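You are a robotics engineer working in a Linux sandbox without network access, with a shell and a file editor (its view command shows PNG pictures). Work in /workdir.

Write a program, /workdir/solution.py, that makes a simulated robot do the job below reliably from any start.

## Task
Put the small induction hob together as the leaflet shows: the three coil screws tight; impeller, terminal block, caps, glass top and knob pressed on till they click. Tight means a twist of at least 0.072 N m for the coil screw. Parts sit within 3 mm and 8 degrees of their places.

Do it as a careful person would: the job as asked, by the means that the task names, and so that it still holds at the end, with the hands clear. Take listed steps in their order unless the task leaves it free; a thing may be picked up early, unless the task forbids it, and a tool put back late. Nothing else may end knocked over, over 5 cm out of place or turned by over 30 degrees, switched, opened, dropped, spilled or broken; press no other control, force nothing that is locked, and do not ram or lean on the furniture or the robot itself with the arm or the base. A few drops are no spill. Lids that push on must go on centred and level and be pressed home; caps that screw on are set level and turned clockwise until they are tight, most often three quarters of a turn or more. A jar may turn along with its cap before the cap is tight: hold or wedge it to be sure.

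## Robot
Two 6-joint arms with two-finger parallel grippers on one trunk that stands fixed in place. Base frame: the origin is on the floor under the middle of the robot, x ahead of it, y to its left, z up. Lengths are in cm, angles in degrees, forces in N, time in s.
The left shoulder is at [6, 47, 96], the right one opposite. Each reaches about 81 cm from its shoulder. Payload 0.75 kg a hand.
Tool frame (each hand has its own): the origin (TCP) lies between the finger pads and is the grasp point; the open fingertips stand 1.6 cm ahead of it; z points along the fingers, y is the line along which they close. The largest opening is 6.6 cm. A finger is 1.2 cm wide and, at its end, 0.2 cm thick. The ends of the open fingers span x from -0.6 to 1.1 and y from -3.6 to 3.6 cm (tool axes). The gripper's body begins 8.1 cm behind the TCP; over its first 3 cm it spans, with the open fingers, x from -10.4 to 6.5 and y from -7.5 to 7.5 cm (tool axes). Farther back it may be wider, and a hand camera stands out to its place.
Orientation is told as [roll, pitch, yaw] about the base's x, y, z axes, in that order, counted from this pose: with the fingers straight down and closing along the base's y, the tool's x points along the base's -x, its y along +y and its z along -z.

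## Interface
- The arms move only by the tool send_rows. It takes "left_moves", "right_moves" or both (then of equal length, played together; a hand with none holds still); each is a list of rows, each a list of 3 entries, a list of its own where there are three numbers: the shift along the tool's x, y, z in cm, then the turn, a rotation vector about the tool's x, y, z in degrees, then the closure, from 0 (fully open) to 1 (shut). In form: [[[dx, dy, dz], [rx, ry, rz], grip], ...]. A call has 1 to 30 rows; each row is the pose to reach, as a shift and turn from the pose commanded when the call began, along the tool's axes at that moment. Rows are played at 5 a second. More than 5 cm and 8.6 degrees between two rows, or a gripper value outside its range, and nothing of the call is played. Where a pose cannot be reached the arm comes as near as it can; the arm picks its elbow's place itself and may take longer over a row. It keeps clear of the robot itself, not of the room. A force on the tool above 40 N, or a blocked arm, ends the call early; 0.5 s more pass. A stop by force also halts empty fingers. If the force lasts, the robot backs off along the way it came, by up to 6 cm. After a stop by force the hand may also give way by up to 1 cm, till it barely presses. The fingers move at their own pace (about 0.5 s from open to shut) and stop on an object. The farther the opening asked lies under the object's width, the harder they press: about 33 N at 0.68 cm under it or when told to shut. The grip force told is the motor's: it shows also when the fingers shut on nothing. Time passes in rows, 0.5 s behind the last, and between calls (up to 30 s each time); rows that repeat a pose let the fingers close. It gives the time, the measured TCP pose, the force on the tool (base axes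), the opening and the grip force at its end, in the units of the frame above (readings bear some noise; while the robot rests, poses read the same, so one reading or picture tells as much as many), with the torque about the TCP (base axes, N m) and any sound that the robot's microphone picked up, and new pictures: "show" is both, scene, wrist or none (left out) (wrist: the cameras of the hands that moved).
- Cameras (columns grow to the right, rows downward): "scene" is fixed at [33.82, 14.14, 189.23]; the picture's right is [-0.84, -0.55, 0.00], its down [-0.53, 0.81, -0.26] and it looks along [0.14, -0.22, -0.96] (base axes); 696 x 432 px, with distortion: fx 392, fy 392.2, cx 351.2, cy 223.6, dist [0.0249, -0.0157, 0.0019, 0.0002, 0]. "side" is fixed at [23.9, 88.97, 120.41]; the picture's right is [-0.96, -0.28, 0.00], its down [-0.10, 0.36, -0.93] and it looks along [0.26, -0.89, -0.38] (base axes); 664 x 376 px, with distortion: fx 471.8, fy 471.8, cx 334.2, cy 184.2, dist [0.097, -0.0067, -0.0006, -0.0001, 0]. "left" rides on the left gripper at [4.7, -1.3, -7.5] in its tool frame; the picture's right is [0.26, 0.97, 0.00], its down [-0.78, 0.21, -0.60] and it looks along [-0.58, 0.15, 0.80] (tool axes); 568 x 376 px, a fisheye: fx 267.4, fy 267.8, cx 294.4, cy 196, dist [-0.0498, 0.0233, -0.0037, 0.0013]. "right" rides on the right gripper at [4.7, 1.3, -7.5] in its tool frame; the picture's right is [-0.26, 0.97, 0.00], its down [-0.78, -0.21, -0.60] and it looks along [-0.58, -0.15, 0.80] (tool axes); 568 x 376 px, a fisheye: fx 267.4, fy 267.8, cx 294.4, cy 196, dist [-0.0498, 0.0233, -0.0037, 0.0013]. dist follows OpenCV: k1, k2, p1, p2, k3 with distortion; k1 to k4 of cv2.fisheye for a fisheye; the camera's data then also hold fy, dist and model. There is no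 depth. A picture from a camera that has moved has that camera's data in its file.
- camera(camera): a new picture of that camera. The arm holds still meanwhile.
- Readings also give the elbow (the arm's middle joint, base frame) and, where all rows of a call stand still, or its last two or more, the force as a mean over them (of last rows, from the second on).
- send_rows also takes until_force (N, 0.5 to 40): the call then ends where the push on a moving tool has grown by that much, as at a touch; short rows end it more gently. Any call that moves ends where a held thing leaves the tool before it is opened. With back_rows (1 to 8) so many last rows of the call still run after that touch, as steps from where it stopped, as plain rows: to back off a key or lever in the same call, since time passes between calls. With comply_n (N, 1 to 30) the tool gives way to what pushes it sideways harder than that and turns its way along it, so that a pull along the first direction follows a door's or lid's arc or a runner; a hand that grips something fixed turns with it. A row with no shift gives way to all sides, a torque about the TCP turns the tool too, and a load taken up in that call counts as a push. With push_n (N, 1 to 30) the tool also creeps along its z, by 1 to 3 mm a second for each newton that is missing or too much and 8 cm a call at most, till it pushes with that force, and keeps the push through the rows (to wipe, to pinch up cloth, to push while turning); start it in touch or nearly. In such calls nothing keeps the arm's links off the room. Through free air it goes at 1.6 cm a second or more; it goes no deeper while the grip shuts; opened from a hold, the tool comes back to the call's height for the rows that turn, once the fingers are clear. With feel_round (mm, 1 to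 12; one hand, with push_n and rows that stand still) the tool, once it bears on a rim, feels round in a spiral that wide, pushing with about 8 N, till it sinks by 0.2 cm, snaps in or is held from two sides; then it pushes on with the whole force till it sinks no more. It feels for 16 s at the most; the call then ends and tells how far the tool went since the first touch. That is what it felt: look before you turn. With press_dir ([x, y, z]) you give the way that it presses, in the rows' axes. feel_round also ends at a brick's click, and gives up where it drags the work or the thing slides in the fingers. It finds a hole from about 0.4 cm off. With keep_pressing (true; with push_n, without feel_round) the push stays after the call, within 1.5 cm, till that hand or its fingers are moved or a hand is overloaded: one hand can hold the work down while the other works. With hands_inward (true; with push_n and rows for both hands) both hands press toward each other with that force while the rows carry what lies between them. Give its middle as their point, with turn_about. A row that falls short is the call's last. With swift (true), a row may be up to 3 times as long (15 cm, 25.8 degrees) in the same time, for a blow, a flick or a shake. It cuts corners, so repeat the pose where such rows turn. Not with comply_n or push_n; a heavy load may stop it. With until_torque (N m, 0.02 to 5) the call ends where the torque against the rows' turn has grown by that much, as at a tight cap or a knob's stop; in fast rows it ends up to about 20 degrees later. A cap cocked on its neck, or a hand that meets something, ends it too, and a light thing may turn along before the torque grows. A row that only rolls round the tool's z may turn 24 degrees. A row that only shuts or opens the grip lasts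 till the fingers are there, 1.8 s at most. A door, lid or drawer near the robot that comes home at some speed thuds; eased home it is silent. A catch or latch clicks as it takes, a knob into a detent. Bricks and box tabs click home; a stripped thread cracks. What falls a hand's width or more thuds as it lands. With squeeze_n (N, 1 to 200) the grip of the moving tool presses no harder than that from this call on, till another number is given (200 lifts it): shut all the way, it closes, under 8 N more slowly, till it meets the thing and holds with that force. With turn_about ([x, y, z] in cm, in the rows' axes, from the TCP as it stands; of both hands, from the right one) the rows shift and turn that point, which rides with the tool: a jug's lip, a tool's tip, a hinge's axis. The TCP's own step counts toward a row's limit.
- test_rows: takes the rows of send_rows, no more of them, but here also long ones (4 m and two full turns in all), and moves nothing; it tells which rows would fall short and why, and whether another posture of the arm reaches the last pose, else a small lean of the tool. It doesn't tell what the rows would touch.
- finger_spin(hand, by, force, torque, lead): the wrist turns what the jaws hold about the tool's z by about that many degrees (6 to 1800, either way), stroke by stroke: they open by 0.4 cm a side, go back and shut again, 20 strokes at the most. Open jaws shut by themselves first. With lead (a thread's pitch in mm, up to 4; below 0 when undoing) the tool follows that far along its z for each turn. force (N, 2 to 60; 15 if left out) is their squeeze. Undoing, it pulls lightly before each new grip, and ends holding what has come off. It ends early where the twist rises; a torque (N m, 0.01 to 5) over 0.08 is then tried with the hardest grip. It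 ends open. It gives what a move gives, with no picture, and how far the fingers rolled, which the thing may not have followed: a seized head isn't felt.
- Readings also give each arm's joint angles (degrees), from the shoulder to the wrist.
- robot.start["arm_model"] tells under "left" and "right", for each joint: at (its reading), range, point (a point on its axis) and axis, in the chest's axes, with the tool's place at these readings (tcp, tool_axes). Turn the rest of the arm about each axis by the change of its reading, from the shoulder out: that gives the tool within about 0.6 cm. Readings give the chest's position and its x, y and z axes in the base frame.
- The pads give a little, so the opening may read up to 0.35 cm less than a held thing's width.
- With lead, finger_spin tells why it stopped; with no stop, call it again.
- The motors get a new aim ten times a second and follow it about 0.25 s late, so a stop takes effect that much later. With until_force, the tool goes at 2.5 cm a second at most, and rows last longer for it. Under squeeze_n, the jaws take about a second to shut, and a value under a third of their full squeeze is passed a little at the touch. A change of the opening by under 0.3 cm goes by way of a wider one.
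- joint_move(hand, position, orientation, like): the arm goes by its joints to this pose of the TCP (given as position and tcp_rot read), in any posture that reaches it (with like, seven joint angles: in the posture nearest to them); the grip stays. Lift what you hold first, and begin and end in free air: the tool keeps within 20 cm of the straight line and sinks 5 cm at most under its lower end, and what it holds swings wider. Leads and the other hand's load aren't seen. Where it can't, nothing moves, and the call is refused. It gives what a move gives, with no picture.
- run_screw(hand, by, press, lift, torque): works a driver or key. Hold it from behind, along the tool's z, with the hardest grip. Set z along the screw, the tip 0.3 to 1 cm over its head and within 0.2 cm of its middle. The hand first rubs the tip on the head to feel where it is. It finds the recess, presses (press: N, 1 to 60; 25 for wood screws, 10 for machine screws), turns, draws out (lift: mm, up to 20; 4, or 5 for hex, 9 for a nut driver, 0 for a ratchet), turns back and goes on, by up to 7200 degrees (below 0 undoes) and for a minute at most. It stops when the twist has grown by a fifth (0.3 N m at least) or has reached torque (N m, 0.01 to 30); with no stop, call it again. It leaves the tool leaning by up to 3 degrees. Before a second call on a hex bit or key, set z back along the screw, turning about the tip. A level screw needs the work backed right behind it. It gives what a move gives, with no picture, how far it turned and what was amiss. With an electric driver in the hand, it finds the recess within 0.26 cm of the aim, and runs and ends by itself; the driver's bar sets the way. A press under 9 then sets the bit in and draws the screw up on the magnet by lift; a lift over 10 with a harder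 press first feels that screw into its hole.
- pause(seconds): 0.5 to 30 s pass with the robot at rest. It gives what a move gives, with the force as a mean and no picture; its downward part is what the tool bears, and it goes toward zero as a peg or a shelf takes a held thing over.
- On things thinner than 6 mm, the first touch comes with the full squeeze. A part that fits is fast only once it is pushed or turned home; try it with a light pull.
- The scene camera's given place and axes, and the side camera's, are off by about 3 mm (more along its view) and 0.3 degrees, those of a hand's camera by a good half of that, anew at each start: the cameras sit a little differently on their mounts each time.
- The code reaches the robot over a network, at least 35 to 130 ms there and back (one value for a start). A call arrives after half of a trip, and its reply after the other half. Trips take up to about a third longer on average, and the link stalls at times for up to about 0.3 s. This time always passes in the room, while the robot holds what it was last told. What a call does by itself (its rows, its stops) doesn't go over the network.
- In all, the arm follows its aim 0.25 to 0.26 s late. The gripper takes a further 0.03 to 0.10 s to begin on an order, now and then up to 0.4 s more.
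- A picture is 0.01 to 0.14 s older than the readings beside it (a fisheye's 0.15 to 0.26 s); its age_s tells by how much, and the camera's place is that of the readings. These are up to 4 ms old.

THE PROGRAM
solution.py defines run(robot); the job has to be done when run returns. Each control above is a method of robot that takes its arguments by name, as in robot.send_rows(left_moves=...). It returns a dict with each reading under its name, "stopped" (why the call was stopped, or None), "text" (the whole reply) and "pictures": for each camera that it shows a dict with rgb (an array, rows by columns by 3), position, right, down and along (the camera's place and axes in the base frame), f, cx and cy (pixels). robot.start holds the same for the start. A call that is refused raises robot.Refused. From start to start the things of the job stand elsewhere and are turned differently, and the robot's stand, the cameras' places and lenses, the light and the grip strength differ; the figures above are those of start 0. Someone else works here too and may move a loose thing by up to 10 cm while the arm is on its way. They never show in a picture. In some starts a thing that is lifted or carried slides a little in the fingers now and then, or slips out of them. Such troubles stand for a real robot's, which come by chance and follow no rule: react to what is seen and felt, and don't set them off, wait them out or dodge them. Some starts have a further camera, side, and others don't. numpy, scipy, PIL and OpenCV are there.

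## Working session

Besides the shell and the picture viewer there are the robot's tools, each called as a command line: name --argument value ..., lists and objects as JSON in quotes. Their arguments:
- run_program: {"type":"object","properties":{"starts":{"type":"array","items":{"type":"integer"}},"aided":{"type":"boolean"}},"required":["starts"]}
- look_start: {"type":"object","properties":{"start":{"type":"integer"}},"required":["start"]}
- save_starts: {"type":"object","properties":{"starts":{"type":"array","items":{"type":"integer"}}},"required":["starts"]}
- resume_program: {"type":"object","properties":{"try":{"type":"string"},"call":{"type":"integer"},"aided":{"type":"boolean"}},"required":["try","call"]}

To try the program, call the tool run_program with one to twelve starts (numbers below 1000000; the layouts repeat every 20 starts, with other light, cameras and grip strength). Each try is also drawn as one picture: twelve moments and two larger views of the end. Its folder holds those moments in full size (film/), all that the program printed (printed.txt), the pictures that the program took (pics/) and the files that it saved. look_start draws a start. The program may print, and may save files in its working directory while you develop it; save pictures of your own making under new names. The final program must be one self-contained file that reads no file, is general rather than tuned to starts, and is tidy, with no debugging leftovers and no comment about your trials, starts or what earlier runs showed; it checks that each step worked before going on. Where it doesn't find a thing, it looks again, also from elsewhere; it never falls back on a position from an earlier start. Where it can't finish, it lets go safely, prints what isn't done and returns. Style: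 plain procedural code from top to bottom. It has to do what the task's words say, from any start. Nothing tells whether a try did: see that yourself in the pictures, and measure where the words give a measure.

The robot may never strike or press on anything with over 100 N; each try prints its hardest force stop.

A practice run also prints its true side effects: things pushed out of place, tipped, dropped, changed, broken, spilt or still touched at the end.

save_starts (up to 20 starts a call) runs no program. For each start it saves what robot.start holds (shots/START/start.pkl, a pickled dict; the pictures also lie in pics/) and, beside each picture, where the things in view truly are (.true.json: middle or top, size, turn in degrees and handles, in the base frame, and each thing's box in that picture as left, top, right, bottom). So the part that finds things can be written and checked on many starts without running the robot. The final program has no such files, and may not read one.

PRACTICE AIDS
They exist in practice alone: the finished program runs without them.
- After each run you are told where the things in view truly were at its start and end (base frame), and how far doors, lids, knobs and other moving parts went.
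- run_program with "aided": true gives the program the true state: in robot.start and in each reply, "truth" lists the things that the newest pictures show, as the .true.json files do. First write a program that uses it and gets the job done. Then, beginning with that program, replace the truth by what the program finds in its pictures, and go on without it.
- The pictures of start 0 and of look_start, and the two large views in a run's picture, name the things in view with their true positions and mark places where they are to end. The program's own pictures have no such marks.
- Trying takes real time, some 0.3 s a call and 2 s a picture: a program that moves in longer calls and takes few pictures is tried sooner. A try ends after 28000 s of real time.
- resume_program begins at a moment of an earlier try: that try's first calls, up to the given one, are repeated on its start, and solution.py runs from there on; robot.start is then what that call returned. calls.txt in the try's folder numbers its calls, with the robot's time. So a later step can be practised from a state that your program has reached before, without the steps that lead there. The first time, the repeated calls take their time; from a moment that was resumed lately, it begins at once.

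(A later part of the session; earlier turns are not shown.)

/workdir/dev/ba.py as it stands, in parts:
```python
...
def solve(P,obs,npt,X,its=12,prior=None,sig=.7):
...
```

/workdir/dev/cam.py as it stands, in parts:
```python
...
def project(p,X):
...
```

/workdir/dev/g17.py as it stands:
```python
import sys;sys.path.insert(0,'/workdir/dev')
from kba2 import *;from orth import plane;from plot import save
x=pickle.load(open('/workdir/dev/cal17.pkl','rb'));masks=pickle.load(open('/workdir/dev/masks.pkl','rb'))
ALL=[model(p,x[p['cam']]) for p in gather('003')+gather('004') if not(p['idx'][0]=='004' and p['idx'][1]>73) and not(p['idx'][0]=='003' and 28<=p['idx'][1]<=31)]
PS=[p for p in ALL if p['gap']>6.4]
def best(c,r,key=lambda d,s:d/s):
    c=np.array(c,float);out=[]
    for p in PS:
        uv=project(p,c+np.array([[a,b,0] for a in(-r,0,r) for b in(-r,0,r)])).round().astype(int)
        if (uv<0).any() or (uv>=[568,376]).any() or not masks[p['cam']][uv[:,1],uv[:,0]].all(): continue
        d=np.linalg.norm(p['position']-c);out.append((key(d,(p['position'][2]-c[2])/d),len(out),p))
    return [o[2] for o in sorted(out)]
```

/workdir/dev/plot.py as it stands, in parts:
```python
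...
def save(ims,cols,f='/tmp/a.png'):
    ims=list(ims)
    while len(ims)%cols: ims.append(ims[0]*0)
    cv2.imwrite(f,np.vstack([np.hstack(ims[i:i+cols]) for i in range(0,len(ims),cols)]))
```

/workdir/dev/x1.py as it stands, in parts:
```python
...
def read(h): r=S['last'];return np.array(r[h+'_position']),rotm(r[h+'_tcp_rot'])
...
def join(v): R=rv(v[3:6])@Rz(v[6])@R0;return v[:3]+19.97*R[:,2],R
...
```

View /tmp/a.png

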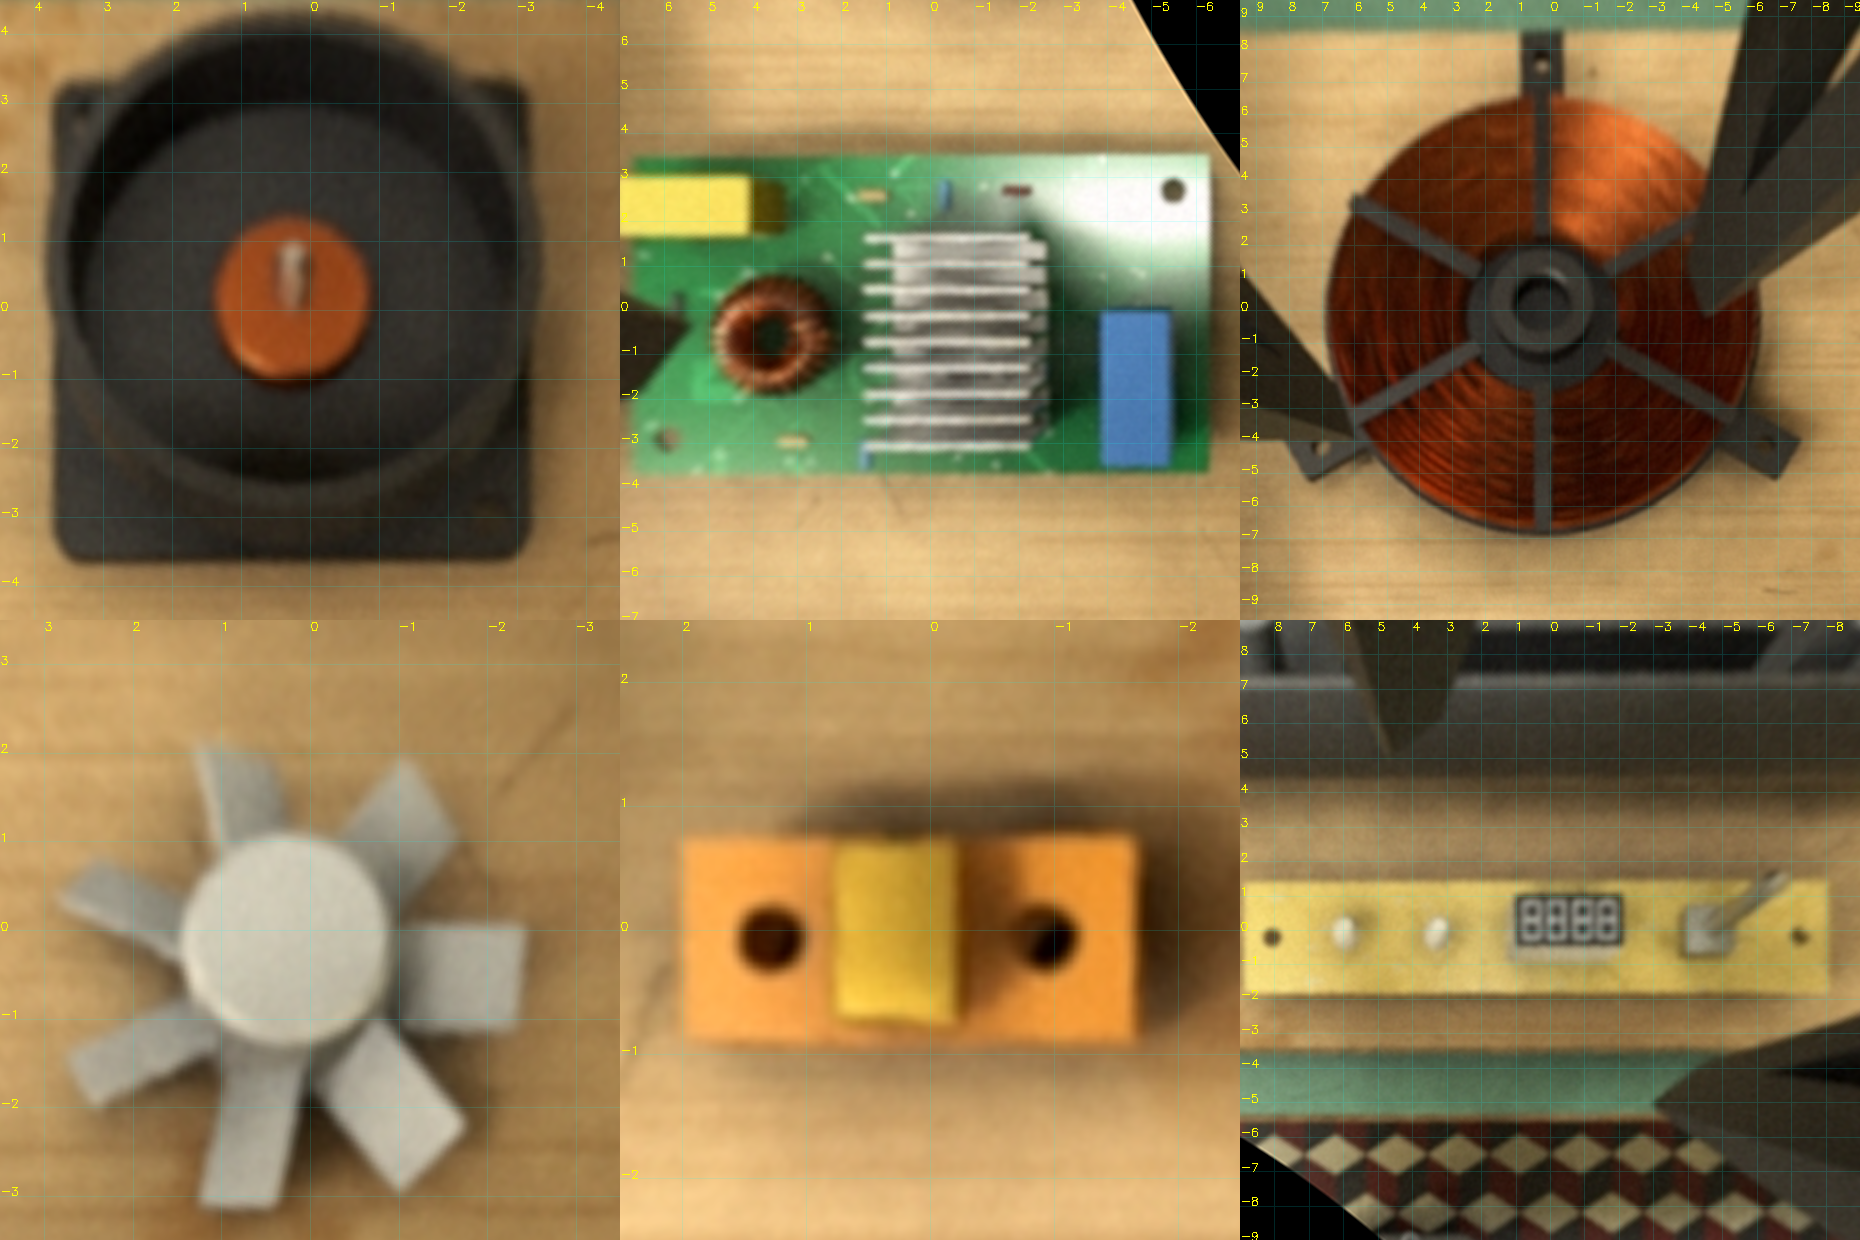

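```bash
mkdir -p /workdir/src; cd /workdir; cat > src/a_math.py <<'E'
import itertools
from collections import namedtuple

import cv2
import numpy as np
from scipy.spatial.transform import Rotation

# ----------------------------------------------------------------------------
# Poses (4 x 4 matrices; centimetres and degrees throughout)
# ----------------------------------------------------------------------------

inv = np.linalg.inv
norm = np.linalg.norm


def shift(x=0.0, y=0.0, z=0.0):
    pose = np.eye(4)
    pose[:3, 3] = x, y, z
    return pose


def turn(x=0.0, y=0.0, z=0.0):
    """Rotation by a rotation vector."""
    pose = np.eye(4)
    pose[:3, :3] = cv2.Rodrigues(np.radians([x, y, z]))[0]
    return pose


def nudge(six):
    """Pose from a shift and a rotation vector."""
    pose = turn(*six[3:])
    pose[:3, 3] = six[:3]
    return pose


def six_of(pose):
    """Shift and rotation vector of a pose."""
    return np.r_[pose[:3, 3], Rotation.from_matrix(pose[:3, :3]).as_rotvec(degrees=True)]


def carry(pose, points):
    return np.asarray(points, float) @ pose[:3, :3].T + pose[:3, 3]


def wrap(angle, period=360.0):
    return (angle + period / 2) % period - period / 2


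def bearing(vector):
    return np.degrees(np.arctan2(vector[1], vector[0]))


def yaw_of(pose):
    return np.degrees(np.arctan2(pose[1, 0] - pose[0, 1], pose[0, 0] + pose[1, 1]))


def tilt_of(pose):
    return np.degrees(np.arccos(np.clip(pose[2, 2], -1, 1)))


def polar(radius, angle):
    return radius * np.array([np.cos(np.radians(angle)), np.sin(np.radians(angle))])


E
cat > src/b_solids.py <<'E'
# ----------------------------------------------------------------------------
# Shapes: upright prisms with rounded corners
# ----------------------------------------------------------------------------

# use: which edges show (t top, b bottom, s sides) and whether it hides what is behind it (o)
Solid = namedtuple("Solid", "x y hx hy corner z0 z1 yaw use")


def block(x, y, hx, hy, z0, z1, use="tbso", corner=0.0, yaw=0.0):
    return Solid(x, y, hx, hy, corner, z0, z1, yaw, use)


def drum(x, y, radius, z0, z1, use="tbso"):
    return Solid(x, y, radius, radius, radius, z0, z1, 0.0, use)


def circle(x, y, radius, z):
    return drum(x, y, radius, z, z, "t")


OUTLINES = {}


def outline(solid):
    """Points round a solid's plan, in order, and their outward normals."""
    if solid not in OUTLINES:
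        step = np.clip((solid.hx + solid.hy) / 18, 0.07, 0.6)
        points, normals = [], []
        for side in range(4):
            out, along = polar(1, 90 * side), polar(1, 90 * side + 90)
            depth, half = (solid.hy, solid.hx) if side % 2 else (solid.hx, solid.hy)
            flat = half - solid.corner
            count = int(round(2 * flat / step))
            for i in range(count):
                points.append(out * depth + along * flat * ((2 * i + 1) / count - 1))
                normals.append(out)
            count = int(round(solid.corner * np.pi / 2 / step))
            for i in range(count):
                normals.append(polar(1, 90 * (side + (i + 0.5) / count)))
                points.append(out * (depth - solid.corner) + along * flat + normals[-1] * solid.corner)
        spin = turn(z=solid.yaw)[:2, :2]
        OUTLINES[solid] = np.array(points) @ spin.T + (solid.x, solid.y), np.array(normals) @ spin.T
    return OUTLINES[solid]


def edges_of(shape, eye):
    """Edges that face the eye, as rows of point, tangent and edge number."""
    rows = []
    for number, solid in enumerate(shape):
        if solid.use == "o":
            continue
        points, normals = outline(solid)
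        facing = ((eye[:2] - points) * normals).sum(1) > 0
        ends = (("t", solid.z1, eye[2] > solid.z1), ("b", solid.z0, eye[2] < solid.z0))
        for level, (letter, z, whole) in enumerate(ends):
            if letter in solid.use:
                ones = np.ones(len(points))
                ring = np.c_[points, z * ones, -normals[:, 1], normals[:, 0], 0 * ones, (3 * number + level) * ones]
                rows.append(ring[facing | whole])
        if "s" in solid.use:
            heights = np.arange(solid.z0 + 0.07, solid.z1 - 0.03, 0.1)
            for x, y in flanks(solid, eye):
                rows.append(np.array([[x, y, z, 0, 0, 1, 3 * number + 2] for z in heights]).reshape(-1, 7))
    return np.vstack(rows)


def flanks(solid, eye):
    """The two places where the line of sight grazes a solid's plan."""
    spin = turn(z=solid.yaw)[:2, :2]
    local = (eye[:2] - (solid.x, solid.y)) @ spin
    inner = np.array([solid.hx, solid.hy]) - solid.corner
    if norm(np.maximum(abs(local) - inner, 0)) < solid.corner + 0.2:
        return []
    centres = inner * np.array([[1, 1], [1, -1], [-1, 1], [-1, -1]])
    middle = bearing(-local)
    angles = wrap(bearing((centres - local).T) - middle)
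    spread = np.degrees(np.arcsin(solid.corner / norm(centres - local, axis=1)))
    places = []
    for sign in (1, -1):
        i = np.argmax(sign * angles + spread)
        places.append(centres[i] + polar(solid.corner, middle + angles[i] + sign * (spread[i] + 90)))
    return np.array(places) @ spin.T + (solid.x, solid.y)


def hidden_by(shape, points, eye, grow):
    """Which of the points the shape, grown by a margin, hides from the eye."""
    hidden = np.zeros(len(points), bool)
    for solid in shape:
        if "o" not in solid.use:
            continue
        to_solid = turn(z=-solid.yaw) @ shift(-solid.x, -solid.y, -(solid.z0 + solid.z1) / 2)
        start = carry(to_solid, points)
        way = carry(to_solid, eye) - start + 1e-9
        half = np.maximum(np.array([solid.hx, solid.hy, (solid.z1 - solid.z0) / 2]) + grow, 0.01)
        if solid.corner < solid.hx:
            half[:2] -= 0.3 * solid.corner
        a, b = (-half - start) / way, (half - start) / way
        enter, leave = np.minimum(a, b).max(1), np.maximum(a, b).min(1)
        if solid.corner == solid.hx == solid.hy:
            length = (way[:, :2] ** 2).sum(1)
            middle = -(start[:, :2] * way[:, :2]).sum(1) / length
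            chord = np.sqrt(np.maximum(middle ** 2 - ((start[:, :2] ** 2).sum(1) - half[0] ** 2) / length, 0))
            enter, leave = np.maximum(enter, middle - chord), np.minimum(leave, middle + chord)
        hidden |= np.maximum(enter, 0) < np.minimum(leave, 1)
    return hidden


E
cat > dev/geo.py <<'E'
# refine solids' dimensions on calibrated pictures
import sys;sys.path.insert(0,'/workdir/dev')
from cam import *;from plot import save
exec(open('/workdir/src/a_math.py').read());exec(open('/workdir/src/b_solids.py').read())
def grads(p):
    if 'g' not in p:
        im=cv2.GaussianBlur(np.log(p['rgb'].astype(np.float32)+40),(0,0),.6)
        p['g']=cv2.Scharr(im,-1,1,0)/32,cv2.Scharr(im,-1,0,1)/32
    return p['g']
def vis(p,shape,T,others=()):
    eye=carry(inv(T),p['position']);E=edges_of(shape,eye);E=E[~hidden_by(shape,E[:,:3],eye,-.03)]
    W=carry(T,E[:,:3]);uv=project(p,W);ok=((uv>4)&(uv<np.array(p['rgb'].shape[1::-1])-5)).all(1)
    ok[ok]=p['free'][uv[ok,1].astype(int),uv[ok,0].astype(int)]
    for s,U in others: ok&=~hidden_by(s,carry(inv(U),W),carry(inv(U),p['position']),.1)
    return E[ok],uv[ok]
def refine(shape,T,ps,others=(),fixed=(),its=(3,2,1.5,1,1,.7,.7),maxd=26,pose_only=False):
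    shape=list(shape)
    for sg in its:
        n=6*len(shape)+3;H=np.zeros((n,n));b=np.zeros(n);cnt=np.zeros((3*len(shape),2))
        for p in ps:
            E,uv=vis(p,shape,T,others);k=norm(carry(T,E[:,:3])-p['position'],axis=1)<maxd;E=E[k];uv=uv[k]
            if len(E)<5: continue
            D=np.stack([(project(p,carry(T,E[:,:3]+np.eye(3)[j]*1e-3))-uv)*1e3 for j in range(3)],-1)
            t=np.einsum('nij,nj->ni',D,E[:,3:6]);t/=norm(t,axis=1)[:,None];nn=t[:,::-1]*[1,-1];J=np.einsum('ni,nij->nj',nn,D)
            s=np.arange(-8,8.1,.5);xy=(uv[:,None]+s[None,:,None]*nn[:,None]).astype(np.float32)
            gx,gy=[cv2.remap(g,xy[...,0],xy[...,1],cv2.INTER_CUBIC) for g in grads(p)]
            gn=((gx*nn[:,None,:1]+gy*nn[:,None,1:])**2).sum(-1);gt=((gx*t[:,None,:1]+gy*t[:,None,1:])**2).sum(-1)
            a,c,d=gn[:,:-2],gn[:,1:-1],gn[:,2:];pk=(c>a)&(c>=d);pos=s[1:-1]+np.where(pk,.25*(a-d)/(a+d-2*c-1e-12),0)
            g=np.maximum(c-2*gt[:,1:-1],0);w=pk*g/(g+.03**2)*np.exp(-pos**2/2/sg**2);ws=w.sum(1);w*=np.sqrt(g);r=(w*pos).sum(1)/(w.sum(1)+1e-12);w=ws/(ws+.3)
            A=np.zeros((len(E),n));idx=E[:,6].astype(int);np.add.at(cnt,idx,np.c_[np.minimum(ws,1),np.ones(len(w))])
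            for i,so in enumerate(shape):
                k=idx//3==i;sp=turn(z=so.yaw)[:2,:2];loc=(E[k,:2]-(so.x,so.y))@sp/(so.hx,so.hy);Jl=J[k,:2]@sp*loc
                if so.hx==so.hy: Jl=np.c_[Jl.sum(1),0*Jl[:,0]]
                A[k,6*i:6*i+6]=np.c_[J[k,:2],Jl,J[k,2]*(idx[k]%3==1),J[k,2]*(idx[k]%3==0)]
            A[:,-3:]=np.c_[J[:,:2],(J[:,1]*E[:,0]-J[:,0]*E[:,1])*np.pi/180]
            H+=A.T@(A*w[:,None]);b+=A.T@(w*r)
        pr=np.r_[np.full(n-3,1e9 if pose_only else 150.),[1e-2]*2,1]
        for i,so in enumerate(shape):
            if i in fixed or so.x==so.y==0: pr[6*i:6*i+2]=1e9
        d=np.linalg.solve(H+np.diag(pr),b);T=T@shift(*d[-3:-1])@turn(z=d[-1])
        for i,so in enumerate(shape):
            e=d[6*i:6*i+6].round(4);hx=max(.03,so.hx+e[2]);hy=hx if so.hx==so.hy else max(.03,so.hy+e[3]);z1=so.z1+e[5]
            shape[i]=so._replace(x=so.x+e[0],y=so.y+e[1],hx=hx,hy=hy,corner=hx if so.corner==so.hx else so.corner,z0=z1 if so.z0==so.z1 else so.z0+e[4],z1=z1)
    print('pose',T[:3,3].round(2),round(yaw_of(T),2))
    if not pose_only:
      for i,so in enumerate(shape):
        if so.use!='o': print(f'  {i} xy {so.x:.2f} {so.y:.2f} h {so.hx:.2f} {so.hy:.2f} z {so.z0:.2f} {so.z1:.2f}',' '.join(f'{l}{c[0]/c[1]:.2f}' for l,c in zip('tbs',cnt[3*i:3*i+3]) if c[1]))
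    return shape,T
def zoom(p,c,r,size=400,pts=None,gain=1):
    a=np.array(c)-p['position'];d=norm(a);a/=d;u=np.cross(a,[0,0,1]);u/=norm(u);v=np.cross(a,u);s=np.linspace(-r,r,size)
    uv=project(p,np.array(c)+s[None,:,None]*u+s[:,None,None]*v).astype(np.float32);im=cv2.remap(p['rgb'],uv[...,0],uv[...,1],cv2.INTER_CUBIC)[...,::-1].copy()
    if gain!=1: im=(255*(im/255)**(1/gain)).astype(np.uint8)
    if pts is not None:
        q=pts-p['position'];q=np.c_[q@u,q@v]*d/(q@a)[:,None]
        for x,y in (q/r+1)/2*(size-1): cv2.circle(im,(int(round(x)),int(round(y))),1,(255,0,255),-1)
    return im
def over(p,shape,T,c,r,size=400,others=(),gain=1): return zoom(p,carry(T,c),r,size,carry(T,vis(p,shape,T,others)[0][:,:3]),gain)
E
cat > /tmp/a.py <<'E'
import sys;sys.path.insert(0,'/workdir/dev')
from g17 import *;from geo import *
for p in PS: p['free']=masks[p['cam']]
M={'fan':((69.8,-41.5),4.5,[block(0,0,3.5,3.5,0,.3,corner=.4),drum(0,0,3.3,.3,1.7,'tb'),circle(0,0,3.05,1.7),drum(0,0,1.1,.3,.7),drum(0,0,.15,.7,1.7,'s'),circle(2.95,2.95,.22,.3),circle(-2.95,-2.95,.22,.3)]),
'module':((49.8,-23.5),7,[block(0,0,3.6,6.5,0,.16,'to'),block(-.6,-1.1,2.2,1.7,.16,1.9),block(-1.6,-5.1,1.6,.6,.16,1.7),block(2.3,4.6,.6,1.5,.16,1.5),circle(2.8,-5.7,.26,.16),circle(-2.8,5.7,.26,.16),drum(-.4,3.1,1.25,.16,.7,'to')]),
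'coil':((64.3,-25.5),9,[drum(0,0,6.6,0,.3,'to'),circle(0,0,2.2,.7),drum(0,0,1.4,.7,1.2),circle(0,0,.85,1.2)]+[block(*polar(7.7,a),1.2,.62,0,.3,'to',yaw=a) for a in(0,120,240)]+[circle(*polar(7.9,a),.25,.3) for a in(0,120,240)]+[block(*polar(4.4,a),2.2,.25,.7,.7,'t',yaw=a) for a in(0,60,120,180,240,300)]),
'impeller':((60.3,-41.5),3.2,[drum(0,0,1.2,0,1.4,'to')]),
'terminal':((46.8,-34),2.3,[block(0,0,.8,1.8,0,1.2),block(0,0,.7,.5,1.2,1.7),circle(0,1.1,.26,1.2),circle(0,-1.1,.26,1.2)]),
'strip':((39.8,-1.5),9,[block(0,0,1.6,8.5,0,.16,'to'),block(0,-.5,.7,1.5,.16,1.2),block(0,-4.6,.6,.6,.16,.8),drum(0,-4.6,.3,.8,3.8,'tso'),drum(0,5.6,.3,.16,.7),drum(0,2.9,.3,.16,.7),circle(0,7.7,.26,.16),circle(0,-7.7,.26,.16)]),
'baffle':((46.8,-41.5),4,[block(0,0,.15,3,0,2.3,'tso'),block(0,0,.7,3.6,0,.8)]),
'spring':((52.8,-34.5),1.5,[drum(0,0,.55,0,1.7),circle(0,0,.4,1.7)]),
'holder':((52.8,-43.5),1.5,[drum(0,0,.8,0,1.5),circle(0,0,.4,1.5)]),
'sensor':((40.8,-32.5),2,[drum(0,0,.8,1,1.5),block(0,0,1.1,1.1,0,.9)]),
'knob':((40.8,-39),2.3,[drum(0,0,1.4,0,1.5)]),
'screw':((40.8,-21.5),1.5,[drum(0,0,.45,.9,1.3),block(0,0,.75,5.5,0,.6)]),
'cap':((39.8,19.4),1.3,[drum(0,0,.6,0,1.2)]),
}
ims=[]
for n,(c,r,sh) in M.items():
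    print(n,end=' ');T=shift(c[0]-.1,c[1]+.25,75.2)
    ps=[p for p in PS if p['cam']==('left' if n=='cap' else 'right')]
    sh,T=refine(sh,T,ps)
    b=[p for p in best(T[:3,3],min(r,3),lambda d,s:d*(1+3*abs(s-.68))) if p['cam']==ps[0]['cam']]
    ims+=[over(b[0],sh,T,[0,0,.7],r,390)]
    if n in('screw','spring'): ims+=[zoom(b[1],carry(T,[0,0,.7]),r,390)]
save(ims,5)
E
time python3 /tmp/a.py
```

```text
fan pose [ 69.76 -41.24  75.2 ] 0.23
  0 xy 0.00 0.00 h 3.52 3.52 z 0.13 0.14 t0.77 b0.93
  1 xy 0.00 0.00 h 3.30 3.30 z -0.25 1.52 t0.66 b0.59
  2 xy 0.00 0.00 h 3.02 3.02 z 1.66 1.66 t0.77
  3 xy 0.00 0.00 h 1.11 1.11 z 0.72 0.77 t0.78 b0.84
  4 xy 0.00 0.00 h 0.10 0.10 z 0.70 1.70 s0.39
  5 xy 3.09 3.16 h 0.27 0.27 z 0.38 0.38 t0.49
  6 xy -3.11 -3.04 h 0.43 0.43 z 0.16 0.16 t0.50
module pose [ 49.67 -23.22  75.2 ] 0.57
  0 xy 0.00 0.00 h 3.67 6.57 z 0.00 0.42 t0.24
  1 xy -0.40 -1.25 h 2.20 1.71 z 0.09 1.39 t0.49 s0.21
  2 xy -1.45 -5.01 h 1.63 0.70 z 0.23 1.47 t0.18 s0.33
  3 xy 2.36 4.64 h 0.52 1.64 z 0.27 1.24 t0.35 s0.20
  4 xy 2.83 -5.66 h 0.28 0.28 z 0.16 0.16 
  5 xy -2.87 5.79 h 0.27 0.27 z 0.24 0.24 
  6 xy -0.34 2.96 h 1.23 1.23 z 0.16 1.16 t0.35
coil pose [ 64.2  -25.24  75.2 ] 0.22
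  0 xy 0.00 0.00 h 6.63 6.63 z 0.00 0.37 t0.24
  1 xy 0.00 0.00 h 2.32 2.32 z 1.49 1.49 t0.46
  2 xy 0.00 0.00 h 1.44 1.44 z 1.38 1.37 t0.47 b0.79
  3 xy 0.00 0.00 h 1.03 1.03 z 1.24 1.24 
  4 xy 7.34 -0.19 h 1.34 0.53 z 0.00 0.70 t0.28
  5 xy -3.59 6.70 h 1.12 0.78 z 0.00 -0.08 t0.31
  6 xy -3.85 -6.80 h 1.33 0.35 z 0.00 0.27 t0.19
  7 xy 7.97 0.03 h 0.25 0.25 z 0.47 0.47 t0.17
  8 xy -4.32 7.05 h 0.28 0.28 z 0.64 0.64 t0.17
  9 xy -4.16 -6.96 h 0.10 0.10 z 0.45 0.45 t0.19
  10 xy 4.10 0.03 h 1.80 0.29 z 1.26 1.26 t0.40
  11 xy 1.98 4.02 h 2.24 0.03 z 1.81 1.81 t0.77
  12 xy -2.38 3.70 h 2.14 0.03 z 1.75 1.75 t0.69
  13 xy -4.49 0.07 h 2.44 0.19 z 1.48 1.48 t0.34
  14 xy -2.48 -3.73 h 2.17 0.03 z 1.80 1.80 t0.80
  15 xy 1.99 -3.95 h 2.26 0.03 z 1.81 1.81 t0.82
impeller pose [ 60.26 -41.24  75.2 ] 0.0
  0 xy 0.00 0.00 h 1.20 1.20 z 0.00 1.29 t0.77
terminal pose [ 46.74 -33.8   75.2 ] 0.28
  0 xy 0.00 0.00 h 0.81 1.81 z 0.06 1.19 t0.71 b0.71 s0.58
  1 xy 0.00 0.00 h 0.69 0.48 z 1.63 1.64 t0.63 b0.66
  2 xy -0.00 1.10 h 0.23 0.23 z 1.20 1.20 t0.92
  3 xy -0.00 -1.10 h 0.23 0.23 z 1.21 1.21 t0.92
strip pose [39.63 -1.53 75.2 ] 0.25
  0 xy 0.00 0.00 h 1.64 8.32 z 0.00 1.10 t0.83
  1 xy 0.01 -0.18 h 0.76 1.50 z 0.28 1.22 t0.38 s0.45
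  2 xy -0.02 -4.58 h 0.69 0.69 z 0.51 1.70 t0.70 s0.42
  3 xy 0.01 -4.59 h 0.27 0.27 z 0.80 4.35 t0.22 s0.63
  4 xy 0.07 5.71 h 0.27 0.27 z 0.39 1.02 
  5 xy 0.05 3.02 h 0.29 0.29 z 0.43 1.15 t0.56 s0.80
  6 xy 0.09 7.70 h 0.27 0.27 z 0.33 0.33 
  7 xy 0.05 -7.64 h 0.24 0.24 z 0.19 0.19 
baffle pose [ 46.77 -41.31  75.2 ] 0.24
  0 xy 0.00 0.00 h 0.18 2.98 z 0.00 2.30 t0.88 s0.75
  1 xy 0.00 0.00 h 0.91 3.81 z 0.07 0.79 t0.66 b0.76 s0.73
spring pose [ 52.75 -34.29  75.2 ] 0.0
  0 xy 0.00 0.00 h 0.47 0.47 z -0.08 1.75 t0.49 b0.42 s0.28
  1 xy 0.00 0.00 h 0.44 0.44 z 1.75 1.75 t0.55
holder pose [ 52.78 -43.3   75.2 ] -0.0
  0 xy 0.00 0.00 h 0.82 0.82 z 0.38 1.49 t0.88 b0.41 s0.57
  1 xy 0.00 0.00 h 0.43 0.43 z 1.45 1.45 
sensor pose [ 40.73 -32.32  75.2 ] 0.05
  0 xy 0.00 0.00 h 0.79 0.79 z 1.36 1.38 t0.81 b0.82
  1 xy 0.00 0.00 h 1.11 1.11 z 0.06 0.88 t0.59 b0.69 s0.57
knob pose [ 40.75 -38.84  75.2 ] -0.0
  0 xy 0.00 0.00 h 1.47 1.47 z -0.12 1.38 t0.56 b0.45 s0.44
screw pose [ 40.69 -21.31  75.2 ] 0.22
  0 xy 0.00 0.00 h 0.41 0.41 z 1.18 1.17 t0.65 b0.79
  1 xy 0.00 0.00 h 0.91 5.50 z 0.04 0.48 t0.68 b0.76 s0.48
cap pose [39.54 19.81 75.2 ] 0.0
  0 xy 0.00 0.00 h 0.58 0.58 z 0.04 0.99 t0.75 b0.85 s0.82
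real	0m5.995s
user	0m8.601s
sys	0m0.362s
```

View /tmp/a.png

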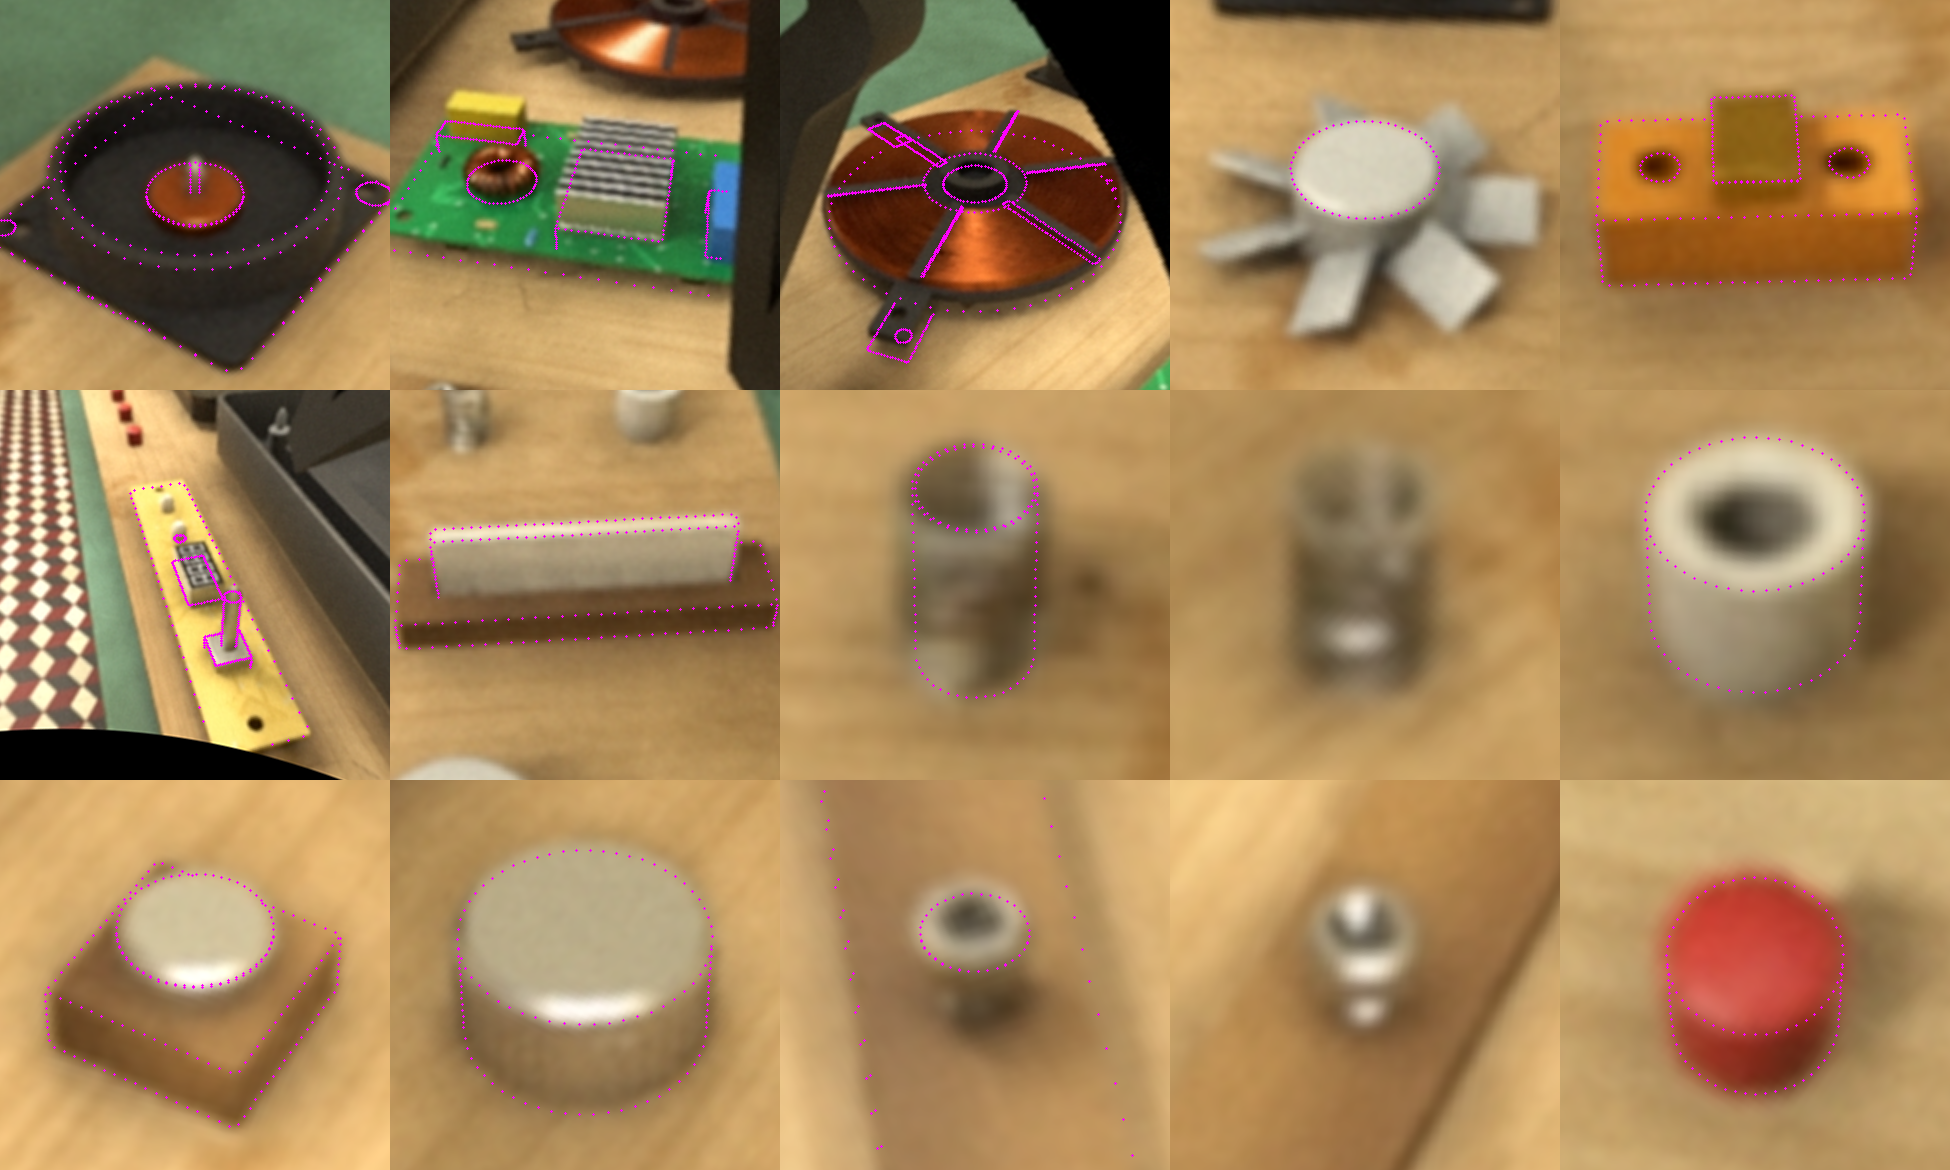

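```bash
cd /workdir && ls -la . dev src runs shots | head -120
```

```text
.:
total 44
drwxr-xr-x  8 agent agent 4096 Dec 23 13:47 .
drwxr-xr-x 22 root  root  4096 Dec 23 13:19 ..
drwxr-xr-x  2 agent agent 4096 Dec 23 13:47 dev
drwxr-xr-x  2 agent agent 4096 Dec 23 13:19 pics
drwxr-xr-x  8 agent agent 4096 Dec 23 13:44 runs
drwxr-xr-x 22 agent agent 4096 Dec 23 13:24 shots
-rw-r--r--  1 agent agent 4732 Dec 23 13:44 solution.py
drwxr-xr-x  2 agent agent 4096 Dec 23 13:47 src
drwxr-xr-x  3 agent agent 4096 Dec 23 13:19 start0

dev:
total 512
drwxr-xr-x 2 agent agent   4096 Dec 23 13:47 .
drwxr-xr-x 8 agent agent   4096 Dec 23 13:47 ..
-rw-r--r-- 1 agent agent   5624 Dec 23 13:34 ba.py
-rw-r--r-- 1 agent agent    469 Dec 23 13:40 cal17.pkl
-rw-r--r-- 1 agent agent   1799 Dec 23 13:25 cam.py
-rw-r--r-- 1 agent agent    844 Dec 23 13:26 e1.py
-rw-r--r-- 1 agent agent   1224 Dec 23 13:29 e2.py
-rw-r--r-- 1 agent agent   1450 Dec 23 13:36 e3.py
-rw-r--r-- 1 agent agent    647 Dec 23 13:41 e4.py
-rw-r--r-- 1 agent agent    454 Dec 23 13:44 e5.py
-rw-r--r-- 1 agent agent    837 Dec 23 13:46 g17.py
-rw-r--r-- 1 agent agent   4153 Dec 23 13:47 geo.py
-rw-r--r-- 1 agent agent   1625 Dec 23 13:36 kba.py
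-rw-r--r-- 1 agent agent   2939 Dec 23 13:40 kba2.py
-rw-r--r-- 1 agent agent   1281 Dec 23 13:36 kin.py
-rw-r--r-- 1 agent agent 427365 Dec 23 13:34 masks.pkl
-rw-r--r-- 1 agent agent    682 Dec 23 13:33 mont.py
-rw-r--r-- 1 agent agent    940 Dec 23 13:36 orth.py
-rw-r--r-- 1 agent agent   1149 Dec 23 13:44 plot.py
-rw-r--r-- 1 agent agent   2182 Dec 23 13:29 x0.py
-rw-r--r-- 1 agent agent   4278 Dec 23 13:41 x1.py

runs:
total 32
drwxr-xr-x 8 agent agent 4096 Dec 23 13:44 .
drwxr-xr-x 8 agent agent 4096 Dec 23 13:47 ..
drwxr-xr-x 4 agent agent 4096 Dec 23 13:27 002_start5
drwxr-xr-x 4 agent agent 4096 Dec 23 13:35 003_start17
drwxr-xr-x 4 agent agent 4096 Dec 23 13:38 004_start17
drwxr-xr-x 4 agent agent 4096 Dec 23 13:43 005_start17
drwxr-xr-x 4 agent agent 4096 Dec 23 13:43 005_start3
drwxr-xr-x 4 agent agent 4096 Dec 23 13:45 006_start17

shots:
total 88
drwxr-xr-x 22 agent agent 4096 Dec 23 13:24 .
drwxr-xr-x  8 agent agent 4096 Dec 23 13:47 ..
drwxr-xr-x  3 agent agent 4096 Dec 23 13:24 0
drwxr-xr-x  3 agent agent 4096 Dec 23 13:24 1
drwxr-xr-x  3 agent agent 4096 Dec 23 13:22 10
drwxr-xr-x  3 agent agent 4096 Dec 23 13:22 11
drwxr-xr-x  3 agent agent 4096 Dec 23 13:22 12
drwxr-xr-x  3 agent agent 4096 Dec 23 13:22 13
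drwxr-xr-x  3 agent agent 4096 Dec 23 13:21 14
drwxr-xr-x  3 agent agent 4096 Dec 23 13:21 15
drwxr-xr-x  3 agent agent 4096 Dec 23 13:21 16
drwxr-xr-x  3 agent agent 4096 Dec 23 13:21 17
drwxr-xr-x  3 agent agent 4096 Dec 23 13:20 18
drwxr-xr-x  3 agent agent 4096 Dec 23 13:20 19
drwxr-xr-x  3 agent agent 4096 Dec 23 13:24 2
drwxr-xr-x  3 agent agent 4096 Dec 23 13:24 3
drwxr-xr-x  3 agent agent 4096 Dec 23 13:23 4
drwxr-xr-x  3 agent agent 4096 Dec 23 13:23 5
drwxr-xr-x  3 agent agent 4096 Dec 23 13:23 6
drwxr-xr-x  3 agent agent 4096 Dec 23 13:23 7
drwxr-xr-x  3 agent agent 4096 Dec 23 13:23 8
drwxr-xr-x  3 agent agent 4096 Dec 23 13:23 9

src:
total 20
drwxr-xr-x 2 agent agent 4096 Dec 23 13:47 .
drwxr-xr-x 8 agent agent 4096 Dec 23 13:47 ..
-rw-r--r-- 1 agent agent 1514 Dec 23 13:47 a_math.py
-rw-r--r-- 1 agent agent 4766 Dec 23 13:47 b_solids.py
```

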